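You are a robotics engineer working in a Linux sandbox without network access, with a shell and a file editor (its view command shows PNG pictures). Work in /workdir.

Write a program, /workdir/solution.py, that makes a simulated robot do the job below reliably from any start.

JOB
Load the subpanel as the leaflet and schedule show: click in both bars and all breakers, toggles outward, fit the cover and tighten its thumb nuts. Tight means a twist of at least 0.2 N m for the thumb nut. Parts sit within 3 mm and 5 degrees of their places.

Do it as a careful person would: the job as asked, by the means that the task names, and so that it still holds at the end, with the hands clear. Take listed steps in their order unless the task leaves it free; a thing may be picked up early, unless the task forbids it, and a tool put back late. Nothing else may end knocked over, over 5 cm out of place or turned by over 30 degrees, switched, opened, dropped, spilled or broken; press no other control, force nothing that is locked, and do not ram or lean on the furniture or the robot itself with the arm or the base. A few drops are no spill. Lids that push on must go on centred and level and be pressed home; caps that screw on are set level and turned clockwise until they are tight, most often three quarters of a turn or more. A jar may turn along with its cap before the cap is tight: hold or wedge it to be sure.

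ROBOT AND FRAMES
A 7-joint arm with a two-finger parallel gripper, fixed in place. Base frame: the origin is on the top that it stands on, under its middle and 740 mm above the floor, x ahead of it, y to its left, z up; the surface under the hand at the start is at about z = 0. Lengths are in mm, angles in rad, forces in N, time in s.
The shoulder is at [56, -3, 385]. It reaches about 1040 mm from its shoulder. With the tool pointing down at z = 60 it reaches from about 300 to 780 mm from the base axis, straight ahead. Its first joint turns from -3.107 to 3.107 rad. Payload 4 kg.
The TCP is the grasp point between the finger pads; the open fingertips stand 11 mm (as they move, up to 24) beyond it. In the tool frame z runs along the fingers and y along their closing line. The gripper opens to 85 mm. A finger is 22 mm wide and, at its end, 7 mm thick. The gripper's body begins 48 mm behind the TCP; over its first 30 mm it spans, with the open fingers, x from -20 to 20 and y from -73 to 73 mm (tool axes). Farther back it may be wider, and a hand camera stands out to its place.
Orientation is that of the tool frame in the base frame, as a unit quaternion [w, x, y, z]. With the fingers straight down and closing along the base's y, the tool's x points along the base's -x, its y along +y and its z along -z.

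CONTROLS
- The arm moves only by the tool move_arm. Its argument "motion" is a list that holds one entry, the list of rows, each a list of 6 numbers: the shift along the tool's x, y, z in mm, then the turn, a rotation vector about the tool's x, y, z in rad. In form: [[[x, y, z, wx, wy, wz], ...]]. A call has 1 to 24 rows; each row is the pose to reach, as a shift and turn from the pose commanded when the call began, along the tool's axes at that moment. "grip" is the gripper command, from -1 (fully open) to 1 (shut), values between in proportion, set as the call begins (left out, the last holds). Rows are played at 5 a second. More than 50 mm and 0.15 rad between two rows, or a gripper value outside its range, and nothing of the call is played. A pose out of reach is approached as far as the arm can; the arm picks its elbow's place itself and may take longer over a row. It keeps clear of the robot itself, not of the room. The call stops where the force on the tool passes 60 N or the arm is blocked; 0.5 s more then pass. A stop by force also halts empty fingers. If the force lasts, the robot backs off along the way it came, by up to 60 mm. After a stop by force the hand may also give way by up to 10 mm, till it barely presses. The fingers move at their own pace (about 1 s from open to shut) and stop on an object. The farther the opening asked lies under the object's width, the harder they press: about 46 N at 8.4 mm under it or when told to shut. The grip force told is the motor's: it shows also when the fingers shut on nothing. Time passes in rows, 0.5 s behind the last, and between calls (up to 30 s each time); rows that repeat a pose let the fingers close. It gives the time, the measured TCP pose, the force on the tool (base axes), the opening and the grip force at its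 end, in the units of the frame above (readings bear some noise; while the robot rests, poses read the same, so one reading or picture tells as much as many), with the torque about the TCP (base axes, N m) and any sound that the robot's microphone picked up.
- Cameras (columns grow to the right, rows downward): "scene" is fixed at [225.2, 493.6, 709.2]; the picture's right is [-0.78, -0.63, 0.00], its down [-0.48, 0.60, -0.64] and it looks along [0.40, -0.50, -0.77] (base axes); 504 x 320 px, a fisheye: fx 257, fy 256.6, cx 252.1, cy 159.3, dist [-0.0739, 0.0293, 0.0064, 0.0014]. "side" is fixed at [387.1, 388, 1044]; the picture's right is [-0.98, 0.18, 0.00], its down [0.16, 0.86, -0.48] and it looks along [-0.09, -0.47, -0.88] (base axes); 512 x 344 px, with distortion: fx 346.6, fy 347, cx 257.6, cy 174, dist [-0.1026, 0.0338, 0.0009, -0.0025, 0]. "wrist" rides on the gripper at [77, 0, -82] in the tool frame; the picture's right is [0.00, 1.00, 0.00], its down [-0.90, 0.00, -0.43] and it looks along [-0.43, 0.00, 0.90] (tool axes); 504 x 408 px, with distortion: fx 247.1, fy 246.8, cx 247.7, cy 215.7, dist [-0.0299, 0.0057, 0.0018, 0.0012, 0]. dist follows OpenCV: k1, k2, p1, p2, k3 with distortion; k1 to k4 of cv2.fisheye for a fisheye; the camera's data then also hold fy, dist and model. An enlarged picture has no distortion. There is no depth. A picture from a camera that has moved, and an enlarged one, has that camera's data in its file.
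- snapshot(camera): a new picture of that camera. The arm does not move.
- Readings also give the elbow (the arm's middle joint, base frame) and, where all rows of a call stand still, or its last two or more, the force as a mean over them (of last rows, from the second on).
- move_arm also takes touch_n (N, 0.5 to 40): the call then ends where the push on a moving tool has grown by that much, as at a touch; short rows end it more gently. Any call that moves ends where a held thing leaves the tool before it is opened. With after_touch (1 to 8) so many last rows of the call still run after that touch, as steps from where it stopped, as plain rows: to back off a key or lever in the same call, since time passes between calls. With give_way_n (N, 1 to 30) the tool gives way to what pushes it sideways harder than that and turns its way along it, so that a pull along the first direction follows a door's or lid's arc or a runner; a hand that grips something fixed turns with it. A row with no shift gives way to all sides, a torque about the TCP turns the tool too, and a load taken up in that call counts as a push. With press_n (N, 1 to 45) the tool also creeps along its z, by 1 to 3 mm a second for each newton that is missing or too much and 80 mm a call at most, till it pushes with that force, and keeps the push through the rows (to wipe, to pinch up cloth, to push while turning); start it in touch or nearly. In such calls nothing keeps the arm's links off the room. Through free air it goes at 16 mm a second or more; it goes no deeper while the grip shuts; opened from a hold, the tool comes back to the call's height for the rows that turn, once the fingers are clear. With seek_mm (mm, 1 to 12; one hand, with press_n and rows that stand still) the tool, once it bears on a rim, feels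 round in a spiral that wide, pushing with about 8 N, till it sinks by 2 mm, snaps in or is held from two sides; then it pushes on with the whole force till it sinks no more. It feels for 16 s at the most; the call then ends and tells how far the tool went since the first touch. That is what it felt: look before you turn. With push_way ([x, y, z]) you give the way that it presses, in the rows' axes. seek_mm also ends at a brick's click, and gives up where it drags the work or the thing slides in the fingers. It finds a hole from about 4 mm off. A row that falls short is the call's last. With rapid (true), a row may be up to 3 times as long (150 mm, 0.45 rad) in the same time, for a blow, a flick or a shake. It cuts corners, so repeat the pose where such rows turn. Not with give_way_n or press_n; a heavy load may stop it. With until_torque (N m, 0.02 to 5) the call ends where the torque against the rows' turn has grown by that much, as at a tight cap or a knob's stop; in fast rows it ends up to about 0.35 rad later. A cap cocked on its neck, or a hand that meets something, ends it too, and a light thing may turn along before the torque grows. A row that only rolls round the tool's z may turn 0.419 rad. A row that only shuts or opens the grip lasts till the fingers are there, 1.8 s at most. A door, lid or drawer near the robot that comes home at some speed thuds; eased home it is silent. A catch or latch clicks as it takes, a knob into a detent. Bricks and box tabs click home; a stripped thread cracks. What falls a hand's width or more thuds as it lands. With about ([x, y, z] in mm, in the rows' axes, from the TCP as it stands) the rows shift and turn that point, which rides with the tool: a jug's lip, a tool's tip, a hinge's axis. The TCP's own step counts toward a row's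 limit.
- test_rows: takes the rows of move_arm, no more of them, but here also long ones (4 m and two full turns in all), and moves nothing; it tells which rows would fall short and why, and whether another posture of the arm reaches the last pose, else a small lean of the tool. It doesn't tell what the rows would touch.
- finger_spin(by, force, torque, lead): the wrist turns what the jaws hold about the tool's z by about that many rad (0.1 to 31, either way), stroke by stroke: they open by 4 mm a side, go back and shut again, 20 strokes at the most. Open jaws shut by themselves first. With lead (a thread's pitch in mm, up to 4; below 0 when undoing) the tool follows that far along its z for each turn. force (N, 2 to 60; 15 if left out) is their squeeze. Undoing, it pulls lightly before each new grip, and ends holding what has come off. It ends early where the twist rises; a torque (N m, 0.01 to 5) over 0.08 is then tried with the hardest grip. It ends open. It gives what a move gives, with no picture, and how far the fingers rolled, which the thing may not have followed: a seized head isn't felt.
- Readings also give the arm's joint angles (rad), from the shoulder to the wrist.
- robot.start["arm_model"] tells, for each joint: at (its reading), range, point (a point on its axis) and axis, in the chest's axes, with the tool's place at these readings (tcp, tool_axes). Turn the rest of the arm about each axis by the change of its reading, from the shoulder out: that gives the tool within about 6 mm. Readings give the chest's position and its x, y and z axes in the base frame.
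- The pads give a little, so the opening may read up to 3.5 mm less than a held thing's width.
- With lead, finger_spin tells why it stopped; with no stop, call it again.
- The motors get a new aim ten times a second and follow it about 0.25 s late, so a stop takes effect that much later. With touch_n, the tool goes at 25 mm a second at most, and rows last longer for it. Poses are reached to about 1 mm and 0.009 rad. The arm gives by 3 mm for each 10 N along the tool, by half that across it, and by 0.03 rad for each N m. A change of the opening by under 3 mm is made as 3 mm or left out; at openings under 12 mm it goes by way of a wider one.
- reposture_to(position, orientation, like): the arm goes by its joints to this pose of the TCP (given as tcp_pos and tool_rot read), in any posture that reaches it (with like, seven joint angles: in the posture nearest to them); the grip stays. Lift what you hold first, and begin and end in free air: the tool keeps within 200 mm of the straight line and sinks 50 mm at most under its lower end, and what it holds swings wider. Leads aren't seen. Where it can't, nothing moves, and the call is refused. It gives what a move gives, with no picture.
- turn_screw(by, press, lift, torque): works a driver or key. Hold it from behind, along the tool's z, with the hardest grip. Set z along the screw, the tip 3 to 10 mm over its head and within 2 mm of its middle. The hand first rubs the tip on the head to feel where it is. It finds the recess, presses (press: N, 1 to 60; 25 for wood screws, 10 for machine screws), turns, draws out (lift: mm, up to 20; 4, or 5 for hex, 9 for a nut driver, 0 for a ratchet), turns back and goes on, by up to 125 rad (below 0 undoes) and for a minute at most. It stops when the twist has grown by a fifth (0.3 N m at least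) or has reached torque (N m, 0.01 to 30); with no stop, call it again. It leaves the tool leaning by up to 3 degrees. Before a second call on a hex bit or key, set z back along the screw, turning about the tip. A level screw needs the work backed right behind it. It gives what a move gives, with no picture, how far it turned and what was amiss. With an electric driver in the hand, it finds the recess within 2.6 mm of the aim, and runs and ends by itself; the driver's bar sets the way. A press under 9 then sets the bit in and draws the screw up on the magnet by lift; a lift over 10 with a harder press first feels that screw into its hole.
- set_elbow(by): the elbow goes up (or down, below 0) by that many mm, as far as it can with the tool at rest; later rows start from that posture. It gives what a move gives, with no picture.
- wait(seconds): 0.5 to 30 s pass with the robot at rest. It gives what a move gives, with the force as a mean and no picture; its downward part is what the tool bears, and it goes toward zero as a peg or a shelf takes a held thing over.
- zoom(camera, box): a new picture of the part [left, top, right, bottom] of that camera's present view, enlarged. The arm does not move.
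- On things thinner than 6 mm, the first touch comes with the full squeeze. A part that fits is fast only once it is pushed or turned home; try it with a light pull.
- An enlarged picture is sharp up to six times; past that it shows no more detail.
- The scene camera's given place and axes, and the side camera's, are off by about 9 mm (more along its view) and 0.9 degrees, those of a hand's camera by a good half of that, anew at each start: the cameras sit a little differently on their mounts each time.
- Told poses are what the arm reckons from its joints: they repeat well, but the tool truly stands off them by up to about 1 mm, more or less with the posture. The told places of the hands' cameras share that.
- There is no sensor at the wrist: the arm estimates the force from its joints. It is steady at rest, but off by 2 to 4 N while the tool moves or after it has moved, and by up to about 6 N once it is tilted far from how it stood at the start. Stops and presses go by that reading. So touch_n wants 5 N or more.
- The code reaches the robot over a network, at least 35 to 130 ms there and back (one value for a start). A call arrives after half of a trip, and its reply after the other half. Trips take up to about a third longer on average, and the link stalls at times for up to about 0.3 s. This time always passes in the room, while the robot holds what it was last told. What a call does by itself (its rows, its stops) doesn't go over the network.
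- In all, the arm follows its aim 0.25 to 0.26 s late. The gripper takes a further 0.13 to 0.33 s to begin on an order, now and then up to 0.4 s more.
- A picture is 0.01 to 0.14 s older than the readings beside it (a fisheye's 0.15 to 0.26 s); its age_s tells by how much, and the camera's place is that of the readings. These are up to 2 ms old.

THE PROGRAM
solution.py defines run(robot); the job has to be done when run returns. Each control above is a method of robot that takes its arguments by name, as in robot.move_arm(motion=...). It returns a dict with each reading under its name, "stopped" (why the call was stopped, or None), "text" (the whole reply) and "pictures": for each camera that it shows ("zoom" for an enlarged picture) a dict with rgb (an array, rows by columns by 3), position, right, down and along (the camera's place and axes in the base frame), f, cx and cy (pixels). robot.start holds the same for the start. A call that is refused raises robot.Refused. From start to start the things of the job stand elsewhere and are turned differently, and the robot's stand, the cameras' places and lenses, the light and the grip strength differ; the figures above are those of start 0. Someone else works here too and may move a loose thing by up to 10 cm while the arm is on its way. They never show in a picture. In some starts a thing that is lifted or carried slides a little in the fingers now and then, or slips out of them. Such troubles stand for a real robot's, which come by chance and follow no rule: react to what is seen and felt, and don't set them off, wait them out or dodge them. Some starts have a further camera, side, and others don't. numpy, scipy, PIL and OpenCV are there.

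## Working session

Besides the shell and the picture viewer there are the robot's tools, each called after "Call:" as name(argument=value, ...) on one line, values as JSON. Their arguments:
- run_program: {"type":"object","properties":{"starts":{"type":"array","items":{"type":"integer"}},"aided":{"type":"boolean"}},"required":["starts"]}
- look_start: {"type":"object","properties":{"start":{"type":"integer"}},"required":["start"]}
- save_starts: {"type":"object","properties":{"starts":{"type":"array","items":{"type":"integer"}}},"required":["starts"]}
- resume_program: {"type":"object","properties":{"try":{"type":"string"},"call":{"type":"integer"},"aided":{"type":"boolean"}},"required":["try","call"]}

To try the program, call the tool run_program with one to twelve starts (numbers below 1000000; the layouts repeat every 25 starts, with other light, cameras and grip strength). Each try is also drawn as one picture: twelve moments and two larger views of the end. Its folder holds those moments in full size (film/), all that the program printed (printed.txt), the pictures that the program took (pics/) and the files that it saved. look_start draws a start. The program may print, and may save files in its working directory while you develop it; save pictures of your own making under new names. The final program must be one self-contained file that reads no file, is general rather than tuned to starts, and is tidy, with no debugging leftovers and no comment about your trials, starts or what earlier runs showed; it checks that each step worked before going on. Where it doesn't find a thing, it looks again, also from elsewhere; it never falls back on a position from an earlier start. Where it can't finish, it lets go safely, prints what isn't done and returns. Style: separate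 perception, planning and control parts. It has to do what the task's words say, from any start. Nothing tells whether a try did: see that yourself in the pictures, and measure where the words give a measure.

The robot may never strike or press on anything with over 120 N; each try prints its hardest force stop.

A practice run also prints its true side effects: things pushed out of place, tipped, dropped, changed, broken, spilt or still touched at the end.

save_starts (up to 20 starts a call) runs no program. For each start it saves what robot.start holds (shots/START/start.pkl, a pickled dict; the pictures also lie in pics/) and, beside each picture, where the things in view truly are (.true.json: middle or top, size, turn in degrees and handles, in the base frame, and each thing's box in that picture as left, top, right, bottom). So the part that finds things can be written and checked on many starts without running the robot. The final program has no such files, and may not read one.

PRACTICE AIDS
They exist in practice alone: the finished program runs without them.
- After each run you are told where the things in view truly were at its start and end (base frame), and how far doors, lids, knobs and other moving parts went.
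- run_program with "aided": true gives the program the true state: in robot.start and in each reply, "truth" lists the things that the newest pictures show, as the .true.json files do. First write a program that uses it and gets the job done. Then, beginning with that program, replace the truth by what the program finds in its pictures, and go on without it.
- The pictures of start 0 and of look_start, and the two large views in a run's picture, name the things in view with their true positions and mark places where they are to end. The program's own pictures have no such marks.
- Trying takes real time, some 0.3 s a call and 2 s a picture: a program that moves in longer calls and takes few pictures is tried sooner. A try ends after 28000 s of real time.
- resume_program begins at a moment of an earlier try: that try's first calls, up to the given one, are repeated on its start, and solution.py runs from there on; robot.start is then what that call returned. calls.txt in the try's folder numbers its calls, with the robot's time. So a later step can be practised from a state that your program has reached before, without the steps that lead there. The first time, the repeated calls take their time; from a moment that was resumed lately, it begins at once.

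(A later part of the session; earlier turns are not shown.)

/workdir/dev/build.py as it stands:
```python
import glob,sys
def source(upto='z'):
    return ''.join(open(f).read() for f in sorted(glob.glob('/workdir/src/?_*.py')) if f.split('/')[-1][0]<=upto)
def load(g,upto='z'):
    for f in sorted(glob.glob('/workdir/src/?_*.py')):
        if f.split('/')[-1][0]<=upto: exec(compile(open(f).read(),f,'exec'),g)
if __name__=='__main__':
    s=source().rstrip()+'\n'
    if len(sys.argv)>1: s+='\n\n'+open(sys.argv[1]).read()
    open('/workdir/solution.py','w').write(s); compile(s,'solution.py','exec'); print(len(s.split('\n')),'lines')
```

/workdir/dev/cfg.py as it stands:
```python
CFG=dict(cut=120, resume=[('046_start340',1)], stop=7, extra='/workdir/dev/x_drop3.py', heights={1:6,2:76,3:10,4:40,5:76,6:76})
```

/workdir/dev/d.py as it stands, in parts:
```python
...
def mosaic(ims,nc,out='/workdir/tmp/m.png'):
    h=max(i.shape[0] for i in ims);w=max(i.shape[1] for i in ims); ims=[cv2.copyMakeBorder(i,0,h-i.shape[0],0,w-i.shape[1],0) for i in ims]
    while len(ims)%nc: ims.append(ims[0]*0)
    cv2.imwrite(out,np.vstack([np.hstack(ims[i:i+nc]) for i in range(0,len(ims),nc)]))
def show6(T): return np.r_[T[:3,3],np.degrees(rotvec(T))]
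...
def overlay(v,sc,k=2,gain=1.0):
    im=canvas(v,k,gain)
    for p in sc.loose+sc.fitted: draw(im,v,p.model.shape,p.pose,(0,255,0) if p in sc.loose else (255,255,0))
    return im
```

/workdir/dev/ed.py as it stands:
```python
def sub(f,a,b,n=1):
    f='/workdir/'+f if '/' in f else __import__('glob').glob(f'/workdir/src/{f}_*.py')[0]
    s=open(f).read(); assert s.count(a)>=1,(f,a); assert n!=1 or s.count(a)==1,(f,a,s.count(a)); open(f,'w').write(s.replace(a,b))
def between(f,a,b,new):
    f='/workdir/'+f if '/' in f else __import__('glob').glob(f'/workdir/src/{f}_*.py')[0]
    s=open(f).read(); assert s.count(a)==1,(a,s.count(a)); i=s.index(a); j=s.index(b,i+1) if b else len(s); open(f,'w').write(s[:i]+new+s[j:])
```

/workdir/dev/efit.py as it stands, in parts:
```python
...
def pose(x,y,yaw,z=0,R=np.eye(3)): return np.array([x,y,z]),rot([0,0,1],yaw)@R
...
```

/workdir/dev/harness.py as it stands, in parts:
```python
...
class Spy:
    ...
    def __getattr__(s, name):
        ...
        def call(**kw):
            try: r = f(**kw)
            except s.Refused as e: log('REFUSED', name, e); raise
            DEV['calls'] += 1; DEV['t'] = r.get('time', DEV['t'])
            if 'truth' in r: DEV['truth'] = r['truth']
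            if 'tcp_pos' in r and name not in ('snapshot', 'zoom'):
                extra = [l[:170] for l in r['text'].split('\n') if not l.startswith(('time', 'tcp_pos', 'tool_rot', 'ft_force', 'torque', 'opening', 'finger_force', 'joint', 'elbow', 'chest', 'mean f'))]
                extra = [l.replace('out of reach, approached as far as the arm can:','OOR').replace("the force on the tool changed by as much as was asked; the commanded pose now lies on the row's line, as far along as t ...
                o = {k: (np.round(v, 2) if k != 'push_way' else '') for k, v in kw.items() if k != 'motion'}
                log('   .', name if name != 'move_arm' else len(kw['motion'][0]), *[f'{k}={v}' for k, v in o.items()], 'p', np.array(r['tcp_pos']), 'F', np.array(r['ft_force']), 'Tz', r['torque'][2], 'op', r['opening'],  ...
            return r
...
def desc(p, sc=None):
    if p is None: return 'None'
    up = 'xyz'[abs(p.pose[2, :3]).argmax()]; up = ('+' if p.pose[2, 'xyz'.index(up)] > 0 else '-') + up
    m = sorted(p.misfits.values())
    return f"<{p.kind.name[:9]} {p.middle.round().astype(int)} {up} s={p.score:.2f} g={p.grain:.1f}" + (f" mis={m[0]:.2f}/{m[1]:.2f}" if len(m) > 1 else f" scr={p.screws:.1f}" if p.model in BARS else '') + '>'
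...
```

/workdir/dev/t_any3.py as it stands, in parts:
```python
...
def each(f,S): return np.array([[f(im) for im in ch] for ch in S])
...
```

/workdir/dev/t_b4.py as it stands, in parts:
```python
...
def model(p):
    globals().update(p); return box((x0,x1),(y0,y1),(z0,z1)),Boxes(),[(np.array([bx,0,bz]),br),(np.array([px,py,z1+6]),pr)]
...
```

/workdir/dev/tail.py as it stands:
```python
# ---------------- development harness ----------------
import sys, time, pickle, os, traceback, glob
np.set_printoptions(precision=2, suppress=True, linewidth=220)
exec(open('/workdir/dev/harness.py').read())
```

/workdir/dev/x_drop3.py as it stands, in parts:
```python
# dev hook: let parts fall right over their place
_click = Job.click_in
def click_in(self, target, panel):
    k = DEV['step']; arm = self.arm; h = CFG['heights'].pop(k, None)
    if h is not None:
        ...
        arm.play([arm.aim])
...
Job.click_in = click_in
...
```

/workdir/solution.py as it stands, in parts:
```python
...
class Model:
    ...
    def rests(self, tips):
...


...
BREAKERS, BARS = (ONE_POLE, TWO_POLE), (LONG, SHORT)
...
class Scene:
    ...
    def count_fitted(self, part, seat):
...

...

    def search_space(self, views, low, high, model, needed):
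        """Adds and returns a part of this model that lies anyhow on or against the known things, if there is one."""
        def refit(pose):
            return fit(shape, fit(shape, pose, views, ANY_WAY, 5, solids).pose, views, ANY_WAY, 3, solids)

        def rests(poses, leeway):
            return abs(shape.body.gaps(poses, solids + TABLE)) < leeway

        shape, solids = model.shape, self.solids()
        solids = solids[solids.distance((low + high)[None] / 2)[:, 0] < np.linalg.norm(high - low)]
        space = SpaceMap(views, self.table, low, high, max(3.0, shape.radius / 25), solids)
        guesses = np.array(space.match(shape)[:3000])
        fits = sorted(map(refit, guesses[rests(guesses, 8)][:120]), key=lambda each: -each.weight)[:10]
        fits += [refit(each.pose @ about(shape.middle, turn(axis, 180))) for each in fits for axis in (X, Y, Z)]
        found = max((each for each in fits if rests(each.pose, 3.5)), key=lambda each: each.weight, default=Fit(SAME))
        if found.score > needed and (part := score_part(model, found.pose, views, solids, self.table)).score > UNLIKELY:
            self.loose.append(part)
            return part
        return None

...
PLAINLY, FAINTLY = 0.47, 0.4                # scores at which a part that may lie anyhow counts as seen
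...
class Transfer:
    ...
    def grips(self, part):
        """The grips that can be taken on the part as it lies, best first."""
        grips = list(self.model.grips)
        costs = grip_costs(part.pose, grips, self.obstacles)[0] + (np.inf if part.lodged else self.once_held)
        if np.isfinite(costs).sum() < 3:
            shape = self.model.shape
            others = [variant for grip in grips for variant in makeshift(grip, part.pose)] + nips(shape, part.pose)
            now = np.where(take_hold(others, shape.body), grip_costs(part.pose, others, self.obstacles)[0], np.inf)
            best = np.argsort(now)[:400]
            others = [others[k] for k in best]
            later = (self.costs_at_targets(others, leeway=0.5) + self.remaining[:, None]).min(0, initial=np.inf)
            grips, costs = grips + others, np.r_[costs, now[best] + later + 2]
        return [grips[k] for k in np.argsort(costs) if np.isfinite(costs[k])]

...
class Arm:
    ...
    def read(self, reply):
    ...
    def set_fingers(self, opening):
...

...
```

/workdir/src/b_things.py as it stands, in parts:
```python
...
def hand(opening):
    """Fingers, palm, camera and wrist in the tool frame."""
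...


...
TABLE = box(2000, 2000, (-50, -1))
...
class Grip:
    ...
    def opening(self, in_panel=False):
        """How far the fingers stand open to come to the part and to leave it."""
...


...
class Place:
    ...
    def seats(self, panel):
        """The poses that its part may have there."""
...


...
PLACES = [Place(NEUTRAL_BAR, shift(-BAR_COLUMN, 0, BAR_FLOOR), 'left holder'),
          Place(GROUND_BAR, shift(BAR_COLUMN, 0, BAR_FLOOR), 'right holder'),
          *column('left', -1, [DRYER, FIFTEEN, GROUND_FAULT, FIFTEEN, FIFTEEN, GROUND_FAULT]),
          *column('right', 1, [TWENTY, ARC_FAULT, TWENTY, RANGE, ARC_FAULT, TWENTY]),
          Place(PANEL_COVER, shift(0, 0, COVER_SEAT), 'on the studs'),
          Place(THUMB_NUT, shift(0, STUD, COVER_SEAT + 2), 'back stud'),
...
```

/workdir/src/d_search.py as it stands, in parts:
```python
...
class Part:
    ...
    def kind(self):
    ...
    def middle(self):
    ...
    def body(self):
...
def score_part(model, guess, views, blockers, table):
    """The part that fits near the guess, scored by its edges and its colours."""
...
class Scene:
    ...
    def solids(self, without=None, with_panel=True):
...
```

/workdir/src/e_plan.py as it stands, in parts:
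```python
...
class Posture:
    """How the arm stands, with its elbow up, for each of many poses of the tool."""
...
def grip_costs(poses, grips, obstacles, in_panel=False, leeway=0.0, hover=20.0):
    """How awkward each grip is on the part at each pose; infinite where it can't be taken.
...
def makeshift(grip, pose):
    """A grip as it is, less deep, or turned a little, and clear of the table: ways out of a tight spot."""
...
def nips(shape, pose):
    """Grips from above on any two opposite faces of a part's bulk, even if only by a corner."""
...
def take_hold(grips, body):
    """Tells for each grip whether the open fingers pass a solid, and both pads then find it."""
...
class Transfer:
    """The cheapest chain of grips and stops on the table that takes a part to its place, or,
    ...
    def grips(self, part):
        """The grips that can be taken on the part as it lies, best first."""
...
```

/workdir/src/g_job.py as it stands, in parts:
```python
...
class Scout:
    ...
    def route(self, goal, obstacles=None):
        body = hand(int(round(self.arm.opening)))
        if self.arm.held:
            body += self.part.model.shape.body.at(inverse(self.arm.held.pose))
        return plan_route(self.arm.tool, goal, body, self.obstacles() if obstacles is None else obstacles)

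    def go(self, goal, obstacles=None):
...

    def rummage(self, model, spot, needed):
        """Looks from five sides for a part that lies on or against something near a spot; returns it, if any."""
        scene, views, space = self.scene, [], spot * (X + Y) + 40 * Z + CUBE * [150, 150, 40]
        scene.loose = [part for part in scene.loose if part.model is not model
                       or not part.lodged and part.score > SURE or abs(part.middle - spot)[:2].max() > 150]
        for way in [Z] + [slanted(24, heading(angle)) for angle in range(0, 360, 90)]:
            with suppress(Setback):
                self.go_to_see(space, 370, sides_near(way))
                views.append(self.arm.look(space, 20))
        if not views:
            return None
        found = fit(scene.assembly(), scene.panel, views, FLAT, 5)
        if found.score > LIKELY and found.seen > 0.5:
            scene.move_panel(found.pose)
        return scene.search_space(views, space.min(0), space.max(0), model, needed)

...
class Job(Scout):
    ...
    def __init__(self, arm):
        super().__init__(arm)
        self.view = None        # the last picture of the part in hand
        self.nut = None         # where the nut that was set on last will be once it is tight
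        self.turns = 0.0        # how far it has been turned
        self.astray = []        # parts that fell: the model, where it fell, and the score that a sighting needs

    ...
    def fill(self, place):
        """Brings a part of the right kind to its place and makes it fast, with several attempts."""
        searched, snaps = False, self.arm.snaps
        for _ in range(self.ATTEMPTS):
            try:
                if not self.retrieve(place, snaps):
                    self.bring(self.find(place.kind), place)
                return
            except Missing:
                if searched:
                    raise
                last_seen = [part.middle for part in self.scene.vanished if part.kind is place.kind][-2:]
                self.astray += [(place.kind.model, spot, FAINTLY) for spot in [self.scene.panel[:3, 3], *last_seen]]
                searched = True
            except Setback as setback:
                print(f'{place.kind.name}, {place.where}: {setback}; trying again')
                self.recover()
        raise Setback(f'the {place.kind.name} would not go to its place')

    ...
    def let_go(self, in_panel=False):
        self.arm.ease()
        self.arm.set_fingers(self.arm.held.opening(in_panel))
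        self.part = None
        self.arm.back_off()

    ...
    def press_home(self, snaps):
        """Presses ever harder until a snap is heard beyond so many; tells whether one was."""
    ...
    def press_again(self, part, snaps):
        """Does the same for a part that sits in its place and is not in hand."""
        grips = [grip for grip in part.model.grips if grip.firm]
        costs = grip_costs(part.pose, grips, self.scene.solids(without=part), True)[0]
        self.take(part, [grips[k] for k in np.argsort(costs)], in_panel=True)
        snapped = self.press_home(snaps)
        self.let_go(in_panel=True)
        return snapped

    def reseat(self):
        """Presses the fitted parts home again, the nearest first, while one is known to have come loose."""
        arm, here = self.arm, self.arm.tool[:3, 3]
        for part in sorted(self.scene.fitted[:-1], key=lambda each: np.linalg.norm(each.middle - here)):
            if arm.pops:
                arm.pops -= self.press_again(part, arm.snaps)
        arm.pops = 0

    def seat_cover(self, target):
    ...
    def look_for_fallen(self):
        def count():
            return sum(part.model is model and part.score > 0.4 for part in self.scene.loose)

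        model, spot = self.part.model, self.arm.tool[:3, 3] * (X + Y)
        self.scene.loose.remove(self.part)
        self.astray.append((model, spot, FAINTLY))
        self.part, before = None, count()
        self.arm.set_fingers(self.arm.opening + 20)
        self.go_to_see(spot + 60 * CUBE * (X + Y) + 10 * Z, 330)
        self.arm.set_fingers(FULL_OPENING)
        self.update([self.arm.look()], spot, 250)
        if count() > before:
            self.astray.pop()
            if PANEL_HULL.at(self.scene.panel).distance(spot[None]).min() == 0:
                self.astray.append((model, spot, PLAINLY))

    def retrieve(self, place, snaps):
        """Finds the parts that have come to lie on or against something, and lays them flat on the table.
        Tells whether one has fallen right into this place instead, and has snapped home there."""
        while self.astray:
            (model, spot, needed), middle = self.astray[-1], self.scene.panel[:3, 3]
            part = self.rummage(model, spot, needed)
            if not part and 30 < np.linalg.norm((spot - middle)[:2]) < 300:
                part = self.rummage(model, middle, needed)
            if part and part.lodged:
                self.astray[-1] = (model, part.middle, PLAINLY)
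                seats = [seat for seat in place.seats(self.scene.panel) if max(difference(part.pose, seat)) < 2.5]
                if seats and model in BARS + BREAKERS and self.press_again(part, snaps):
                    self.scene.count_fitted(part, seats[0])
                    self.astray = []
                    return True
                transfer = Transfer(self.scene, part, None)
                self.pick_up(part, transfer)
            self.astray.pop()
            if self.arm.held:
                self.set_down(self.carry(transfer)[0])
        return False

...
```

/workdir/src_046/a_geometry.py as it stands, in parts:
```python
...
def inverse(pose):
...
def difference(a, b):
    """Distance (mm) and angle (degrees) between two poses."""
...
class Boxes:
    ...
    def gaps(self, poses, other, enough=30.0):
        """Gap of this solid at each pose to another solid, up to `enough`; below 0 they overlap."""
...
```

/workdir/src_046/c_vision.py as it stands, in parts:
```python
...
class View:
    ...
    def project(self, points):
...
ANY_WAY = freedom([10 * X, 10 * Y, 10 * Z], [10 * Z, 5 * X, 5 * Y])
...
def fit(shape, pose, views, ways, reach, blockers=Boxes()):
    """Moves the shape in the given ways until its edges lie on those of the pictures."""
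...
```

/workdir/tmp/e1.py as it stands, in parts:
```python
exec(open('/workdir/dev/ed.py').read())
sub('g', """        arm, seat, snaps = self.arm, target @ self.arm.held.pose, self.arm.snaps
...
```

```bash
cd /workdir && sed -i "s/'joint', 'elbow', 'chest', 'mean f'))/'joint', 'elbow', 'chest', 'mean f', 'stops so far'))/" dev/harness.py && sed 's/stops so far: 1, the hardest at 60 N//' runs/048_start340/log.txt | awk '$1>=449 && $1<=741' | grep "DROP\|rummage ->\|press_again\|SETBACK\|=====\|heard\|pick_up\|fit take" | sed 's/  */ /g; s/ F \[.*el [0-9]*//' | cut -c1-140
```

```text
 449 904 DROP 40
 453 909 SETBACK it slipped out of the fingers
 469 932 rummage -> ('<20 A brea [378 -41 49] +z s=0.59 g=1.0 mis=0.65/0.66>', np.True_) cpu=36.0
 469 932 press_again <20 A brea [378 -41 49] +z s=0.59 g=1.0 mis=0.65/0.66>
 472 967 fit take s=0.75 seen=0.28 [-0.1 -0.2 0.5 0. -0.1 0.2]
 477 974 . 5 press_n=32 push_way= p [378.4 -41.9 82.6] heard: snap 
 480 977 press_again -> True cpu=0.1
 480 977 fill ===== 5 15 A breaker left column, place 4
 483 980 pick_up <15 A brea [703 106 12] -y s=0.69 g=0.3 mis=0.20/1.80>
 486 986 fit take s=0.71 seen=0.38 [ 0.1 0.5 -0.2 0.1 -0.1 -0. ]
 492 994 pick_up -> w=42 tilt=0 cpu=0.1
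 498 1005 pick_up <15 A brea [541 78 12] -y s=0.69 g=0.3 mis=0.20/1.80>
 502 1017 fit take s=0.95 seen=0.35 [-0.6 0.4 1.7 0. 0.6 -0. ]
 507 1023 pick_up -> w=42 tilt=30 cpu=0.1
 514 1037 pick_up <15 A brea [541 78 34] +z s=0.69 g=0.3 mis=0.20/1.80>
 517 1045 fit take s=0.64 seen=0.51 [-0.1 0.4 -0.7 -0. -0. 0.3]
 522 1052 pick_up -> w=42 tilt=0 cpu=0.1
 527 1062 DROP 76
 531 1067 SETBACK it slipped out of the fingers
 547 1088 rummage -> ('<15 A brea [323 16 31] -y s=0.55 g=1.1 mis=0.15/1.73>', np.True_) cpu=37.9
 547 1088 pick_up <15 A brea [323 16 31] -y s=0.55 g=1.1 mis=0.15/1.73>
 547 1088 SETBACK there is no room for the fingers
 557 1131 rummage -> ('<15 A brea [323 16 31] -y s=0.55 g=1.2 mis=0.10/1.67>', np.True_) cpu=37.9
 557 1131 pick_up <15 A brea [323 16 31] -y s=0.55 g=1.2 mis=0.10/1.67>
 557 1131 SETBACK there is no room for the fingers
 567 1174 rummage -> ('<15 A brea [323 15 32] -y s=0.52 g=1.2 mis=0.10/1.63>', np.True_) cpu=36.1
 567 1174 pick_up <15 A brea [323 15 32] -y s=0.52 g=1.2 mis=0.10/1.63>
 570 1210 fit take s=0.72 seen=0.41 [-0.2 0.1 0.3 -0. -0.8 -0.1]
 578 1219 pick_up -> w=44 tilt=3 cpu=1.8
 587 1237 pick_up <15 A brea [305 295 12] -y s=0.71 g=0.3 mis=0.08/1.74>
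 589 1240 fit take s=0.79 seen=0.49 [-0. 0.1 -0.1 -0. -0.1 0. ]
 594 1247 pick_up -> w=42 tilt=0 cpu=0.1
 600 1258 pick_up <15 A brea [305 294 12] -y s=0.71 g=0.3 mis=0.08/1.74>
 603 1263 fit take s=0.89 seen=0.35 [ 0.2 0.4 0.3 0. -0.2 -0. ]
 608 1270 pick_up -> w=42 tilt=30 cpu=0.1
 616 1287 pick_up <15 A brea [305 294 34] +z s=0.71 g=0.3 mis=0.08/1.74>
 618 1292 fit take s=0.66 seen=0.50 [ 0.1 0.4 -0.7 0. -0. 0.2]
 623 1298 pick_up -> w=42 tilt=0 cpu=0.1
 633 1314 . 5 press_n=32 push_way= p [359.1 -23.9 81.5] heard: snap 
 636 1317 fill ===== 6 15 A breaker left column, place 5
 639 1320 pick_up <15 A brea [543 81 12] -y s=0.65 g=0.3 mis=0.17/1.78>
 643 1332 fit take s=0.89 seen=0.35 [-0.2 -0.1 0.3 0. 0.3 -0. ]
 648 1339 pick_up -> w=42 tilt=30 cpu=0.1
 655 1353 pick_up <15 A brea [541 78 34] +z s=0.65 g=0.3 mis=0.17/1.78>
 658 1359 fit take s=0.68 seen=0.51 [-0.5 0.3 -0.6 -0.1 -0. 0.2]
 663 1366 pick_up -> w=42 tilt=8 cpu=0.1
 674 1381 DROP 76
 678 1386 SETBACK it slipped out of the fingers
 692 1406 rummage -> ('<15 A brea [394 13 69] -z s=0.22 g=1.1 mis=0.75/0.75>', np.True_) cpu=41.7
 692 1406 pick_up <15 A brea [394 13 69] -z s=0.22 g=1.1 mis=0.75/0.75>
 694 1440 fit take s=0.29 seen=0.22 [-0.5 6.3 0.2 0. -0. -0.2]
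 694 1440 SETBACK it is no longer where it was
 705 1457 rummage -> ('<15 A brea [340 -7 47] +z s=0.50 g=0.9 mis=0.16/1.71>', np.True_) cpu=41.7
 705 1457 pick_up <15 A brea [340 -7 47] +z s=0.50 g=0.9 mis=0.16/1.71>
 708 1492 fit take s=0.73 seen=0.25 [ 0.1 1. 0.1 -0. -0. -0.8]
 712 1498 . 1 grip=1.0 p [340.6 -7.3 84.6] heard: snap 
 713 1499 . 3 p [340.5 -7.7 103.6] heard: pop 
 713 1499 pick_up -> w=42 tilt=8 cpu=2.3
 721 1513 pick_up <15 A brea [308 295 34] +z s=0.74 g=0.3 mis=0.27/1.76>
 723 1518 fit take s=0.67 seen=0.51 [-0. 0.2 -0.9 0. -0. 0.2]
 728 1524 pick_up -> w=42 tilt=8 cpu=0.1
 738 1540 . 5 press_n=32 push_way= p [340.9 -7.8 82.6] heard: snap 
 741 1543 press_again <15 A brea [359 -24 48] +z s=0.71 g=0.3 mis=0.08/1.74>
```

```bash
cd /workdir && cat > tmp/q.py <<'E'
import sys; sys.path.insert(0,'/workdir/dev'); from d import *
vs=RVS('048_start340',539,547); print([v.n for v in vs]); sc=vs[-1].scene
g=RV('048_start340',549); 
v=[v for v in RVS('048_start340',548,570)][-1]
p=[p for p in v.scene.loose if np.linalg.norm(p.middle-[323,15,32])<10][0]; sc=v.scene
print(show6(inverse(sc.panel)@p.pose))
shape=p.model.shape; obst=sc.solids(without=p)
others = [variant for grip in p.model.grips for variant in makeshift(grip, p.pose)] + nips(shape, p.pose)
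for name,op in (('now',Grip.opening),('narrow',lambda s,in_panel=False:int(min(s.width+s.play+7,85))),('narrower',lambda s,in_panel=False:int(min(s.width+s.play+5,85)))):
    Grip.opening=op
    ok=take_hold(others,shape.body)
    for lee in (0,1,1.5):
        c=np.where(ok,grip_costs(p.pose,others,obst,False,lee)[0],np.inf); print(name,lee,np.isfinite(c).sum(),c.min())
im=overlay(vs[0],sc,3); u,w=(vs[0].project(p.middle[None])[0]*3).astype(int); a=im[max(w-240,0):w+240,max(u-320,0):u+320]
vs=RVS('048_start340',683,692); sc=vs[-1].scene; seat=PLACES[6].seats(sc.panel)[0]; solids=sc.solids()
def refit(pose): return fit(shape, fit(shape, pose, vs, ANY_WAY, 5, solids).pose, vs, ANY_WAY, 3, solids)
f=refit(seat); print('seat',f.score,f.weight,difference(f.pose,seat),shape.body.gaps(f.pose,solids+TABLE), desc(score_part(p.model,f.pose,vs,solids,sc.table)))
for r,a0,b0,k in (('048_start340',539,547,5),('048_start340',360,369,3),('046_start343',241,249,2),('048_start340',211,221,1)):
    vs=RVS(r,a0,b0); sc=vs[-1].scene; seat=PLACES[k].seats(sc.panel)[0]; solids=sc.solids(); shape=PLACES[k].kind.model.shape
    f=refit(seat); print(r,k,round(f.score,2),round(f.weight),np.round(difference(f.pose,seat),1),shape.body.gaps(f.pose,solids+TABLE), desc(score_part(PLACES[k].kind.model,f.pose,vs,solids,sc.table)))
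mosaic([a],1)
E
python tmp/q.py
```

```text
[539, 541, 543, 545, 547]
[-14.48 -64.99  33.92 -59.43 -89.36  85.12]
now 0 8 3.088999870881494
now 1 18 2.8973828337824274
now 1.5 18 2.8973828337824274
narrow 0 8 3.088999870881494
narrow 1 16 3.01716216697607
narrow 1.5 18 2.885486982143193
narrower 0 8 3.0768405984806644
narrower 1 16 3.03117273674841
narrower 1.5 18 2.86955185574004
seat 0.655097807697971 670.438056811536 (np.float64(1.0909861298582013), np.float64(0.46186129293486256)) [0.5] <15 A brea [340  -7  49] +z s=0.59 g=1.1 mis=0.24/1.65>
048_start340 5 0.26 -49 [0.6 2.6] [-1.55] <15 A brea [359 -26  48] +z s=0.11 g=1.1 mis=0.64/1.60>
048_start340 3 0.27 -22 [3.2 4.8] [-3.02] <15 A brea [397 -61  49] +z s=0.09 g=0.9 mis=0.77/1.73>
046_start343 2 0.38 185 [1.6 3.5] [-2.39] <dryer bre [374 291  47] +z s=0.34 g=0.9 mis=0.14/1.68>
048_start340 1 0.66 551 [1.1 1.4] [-0.04] <ground ba [ 273 -155   48] +z s=0.66 g=1.0 scr=5.0>
```

View /workdir/tmp/m.png

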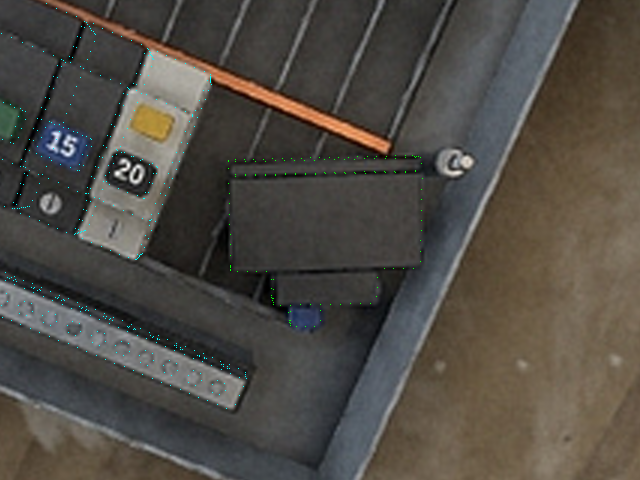

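```bash
cd /workdir && cat > tmp/q.py <<'E'
import sys; sys.path.insert(0,'/workdir/dev'); from d import *
v=[v for v in RVS('048_start340',548,570)][-1]
p=[p for p in v.scene.loose if np.linalg.norm(p.middle-[323,15,32])<10][0]; sc=v.scene
vs=RVS('048_start340',539,547); shape=p.model.shape; obst=sc.solids(without=p)
def refit(pose): return fit(shape, fit(shape, pose, vs, ANY_WAY, 5, obst).pose, vs, ANY_WAY, 3, obst)
p.pose=refit(p.pose).pose; print(p.middle,p.pose[2,:3],(inverse(sc.panel)@p.pose)[:3].round(2))
others = [variant for grip in p.model.grips for variant in makeshift(grip, p.pose)]; n=len(others); others+= nips(shape, p.pose)
ok=take_hold(others,shape.body); print(n,len(others),ok.sum())
T=np.array([p.pose@g.pose for g in others]); W=np.array([round(g.width) for g in others]); 
room=Posture(T).room
gap=np.array([hand(g.opening()).gaps(t,obst+TABLE)[0] if o and t[2,2]<-0.5 else -99 for g,t,o in zip(others,T,ok)])
for w in set(W):
    m=(W==w)&ok; 
    if not m.any(): continue
    k=np.nonzero(m)[0][np.argsort(-gap[m])[:4]]
    print(w,m.sum(),[(i<n,round(gap[i],1),round(room[i],1),round(np.degrees(np.arccos(-T[i,2,2])))) for i in k])
c=np.where(ok,grip_costs(p.pose,others,obst)[0],np.inf); print(np.isfinite(c).sum()); tr=Transfer(sc,p,None); print(len(tr.grips(p)))
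E
python tmp/q.py | sed 's/np.float64//g; s/np.True_/T/g; s/np.False_/F/g'
```

```text
[322.93  15.57  31.76] [ 0. -1.  0.] [[ -0.41  -0.    -0.91 -15.17]
 [  0.91   0.    -0.41 -64.9 ]
 [  0.    -1.     0.    31.62]]
2468 5258 2362
42 600 [(T, (-3.1), (11.7), 20), (T, (-3.1), (11.7), 20), (T, (-4.2), (16.1), 14), (T, (-4.2), (16.1), 14)]
76 1098 [(F, (-5.3), (-8.2), 0), (F, (-5.3), (-8.2), 0), (T, (-6.1), (-29.4), 45), (F, (-6.2), (-12.7), 45)]
44 664 [(T, (7.3), (-2.8), 0), (T, (7.3), (-8.5), 0), (T, (6.8), (-3.2), 0), (T, (6.8), (-2.8), 0)]
2
2
```

```bash
cd /workdir && python - <<'E'
exec(open('/workdir/dev/ed.py').read())
sub('e',"""            now = np.where(take_hold(others, shape.body), grip_costs(part.pose, others, self.obstacles)[0], np.inf)
""","""            roomy, tight = (grip_costs(part.pose, others, self.obstacles, False, leeway)[0] for leeway in (0, 1.2))
            now = np.where(take_hold(others, shape.body), np.minimum(roomy, tight + 3), np.inf)
""")
sub('d',"""    def search_space(self, views, low, high, model, needed):
        \"\"\"Adds and returns a part of this model that lies anyhow on or against the known things, if there is one.\"\"\"
""","""    def search_space(self, views, low, high, place, needed):
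        \"\"\"Adds and returns a part for this place that lies anyhow on or against the known things, if there is one.\"\"\"
""")
sub('d',"""        shape, solids = model.shape, self.solids()
""","""        model, shape, solids = place.kind.model, place.kind.model.shape, self.solids()
""")
sub('d',"""        fits = sorted(map(refit, guesses[rests(guesses, 8)][:120]), key=lambda each: -each.weight)[:10]
""","""        guesses = [*guesses[rests(guesses, 8)][:120], *place.seats(self.panel)[:2]]
        fits = sorted(map(refit, guesses), key=lambda each: -each.weight)[:10]
""")
sub('g',"def rummage(self, model, spot, needed):","def rummage(self, place, spot, needed):")
sub('g',"""        scene.loose = [part for part in scene.loose if part.model is not model
""","""        scene.loose = [part for part in scene.loose if part.model is not place.kind.model
""")
sub('g',"space.max(0), model, needed)","space.max(0), place, needed)")
sub('g',"# parts that fell: the model, where it fell, and the score that a sighting needs","# spots where a part may have fallen, each with the score that a sighting needs")
sub('g',"self.astray += [(place.kind.model, spot, FAINTLY) for","self.astray += [(spot, FAINTLY) for")
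sub('g',"self.astray.append((model, spot, FAINTLY))","self.astray.append((spot, FAINTLY))")
sub('g',"self.astray.append((model, spot, PLAINLY))","self.astray.append((spot, PLAINLY))")
between('g',"            (model, spot, needed), middle = self.astray[-1]","                    self.scene.count_fitted(part, seats[0])","""            (spot, needed), middle = self.astray[-1], self.scene.panel[:3, 3]
            part = self.rummage(place, spot, needed)
            if not part and 30 < np.linalg.norm((spot - middle)[:2]) < 300:
                part = self.rummage(place, middle, needed)
            if part and part.lodged:
                self.astray[-1] = (part.middle, PLAINLY)
                seats = [seat for seat in place.seats(self.scene.panel) if max(difference(part.pose, seat)) < 4.5]
                if seats and part.model in BARS + BREAKERS and self.press_again(part, snaps):
""")
sub('g',"""        snapped = self.press_home(snaps)
        self.let_go(in_panel=True)
        return snapped
""","""        try:
            return self.press_home(snaps)
        finally:
            self.let_go(in_panel=True)
""")
sub('g',"""            if arm.pops:
                arm.pops -= self.press_again(part, arm.snaps)
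""","""            if arm.pops:
                with suppress(Setback):
                    arm.pops -= self.press_again(part, arm.snaps)
""")
sub('g',"""        self.arm.set_fingers(self.arm.held.opening(in_panel))
        self.part = None
""","""        if self.arm.held:
            self.arm.set_fingers(self.arm.held.opening(in_panel))
        self.part = None
""")
E
python dev/build.py && awk 'length>120{print FILENAME": "FNR}' solution.py; sed -n '/def look_for_fallen/,/def stand_clear/p' src/g_job.py; sed -n '/def difference/,/^$/p' src/a_geometry.py
```

```text
2330 lines
    def look_for_fallen(self):
        def count():
            return sum(part.model is model and part.score > 0.4 for part in self.scene.loose)

        model, spot = self.part.model, self.arm.tool[:3, 3] * (X + Y)
        self.scene.loose.remove(self.part)
        self.astray.append((spot, FAINTLY))
        self.part, before = None, count()
        self.arm.set_fingers(self.arm.opening + 20)
        self.go_to_see(spot + 60 * CUBE * (X + Y) + 10 * Z, 330)
        self.arm.set_fingers(FULL_OPENING)
        self.update([self.arm.look()], spot, 250)
        if count() > before:
            self.astray.pop()
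            if PANEL_HULL.at(self.scene.panel).distance(spot[None]).min() == 0:
                self.astray.append((spot, PLAINLY))

    def retrieve(self, place, snaps):
        """Finds the parts that have come to lie on or against something, and lays them flat on the table.
        Tells whether one has fallen right into this place instead, and has snapped home there."""
        while self.astray:
            (spot, needed), middle = self.astray[-1], self.scene.panel[:3, 3]
            part = self.rummage(place, spot, needed)
            if not part and 30 < np.linalg.norm((spot - middle)[:2]) < 300:
                part = self.rummage(place, middle, needed)
            if part and part.lodged:
                self.astray[-1] = (part.middle, PLAINLY)
                seats = [seat for seat in place.seats(self.scene.panel) if max(difference(part.pose, seat)) < 4.5]
                if seats and part.model in BARS + BREAKERS and self.press_again(part, snaps):
                    self.scene.count_fitted(part, seats[0])
                    self.astray = []
                    return True
                transfer = Transfer(self.scene, part, None)
                self.pick_up(part, transfer)
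            self.astray.pop()
            if self.arm.held:
                self.set_down(self.carry(transfer)[0])
        return False

    def stand_clear(self):
def difference(a, b):
    """Distance (mm) and angle (degrees) between two poses."""
    return np.linalg.norm(a[:3, 3] - b[:3, 3]), np.degrees(np.linalg.norm(rotvec(inverse(a) @ b)))
```

```bash
cd /workdir && echo "CFG=dict(cut=90)" > dev/cfg.py && python dev/build.py dev/tail.py
```

```text
2336 lines
```

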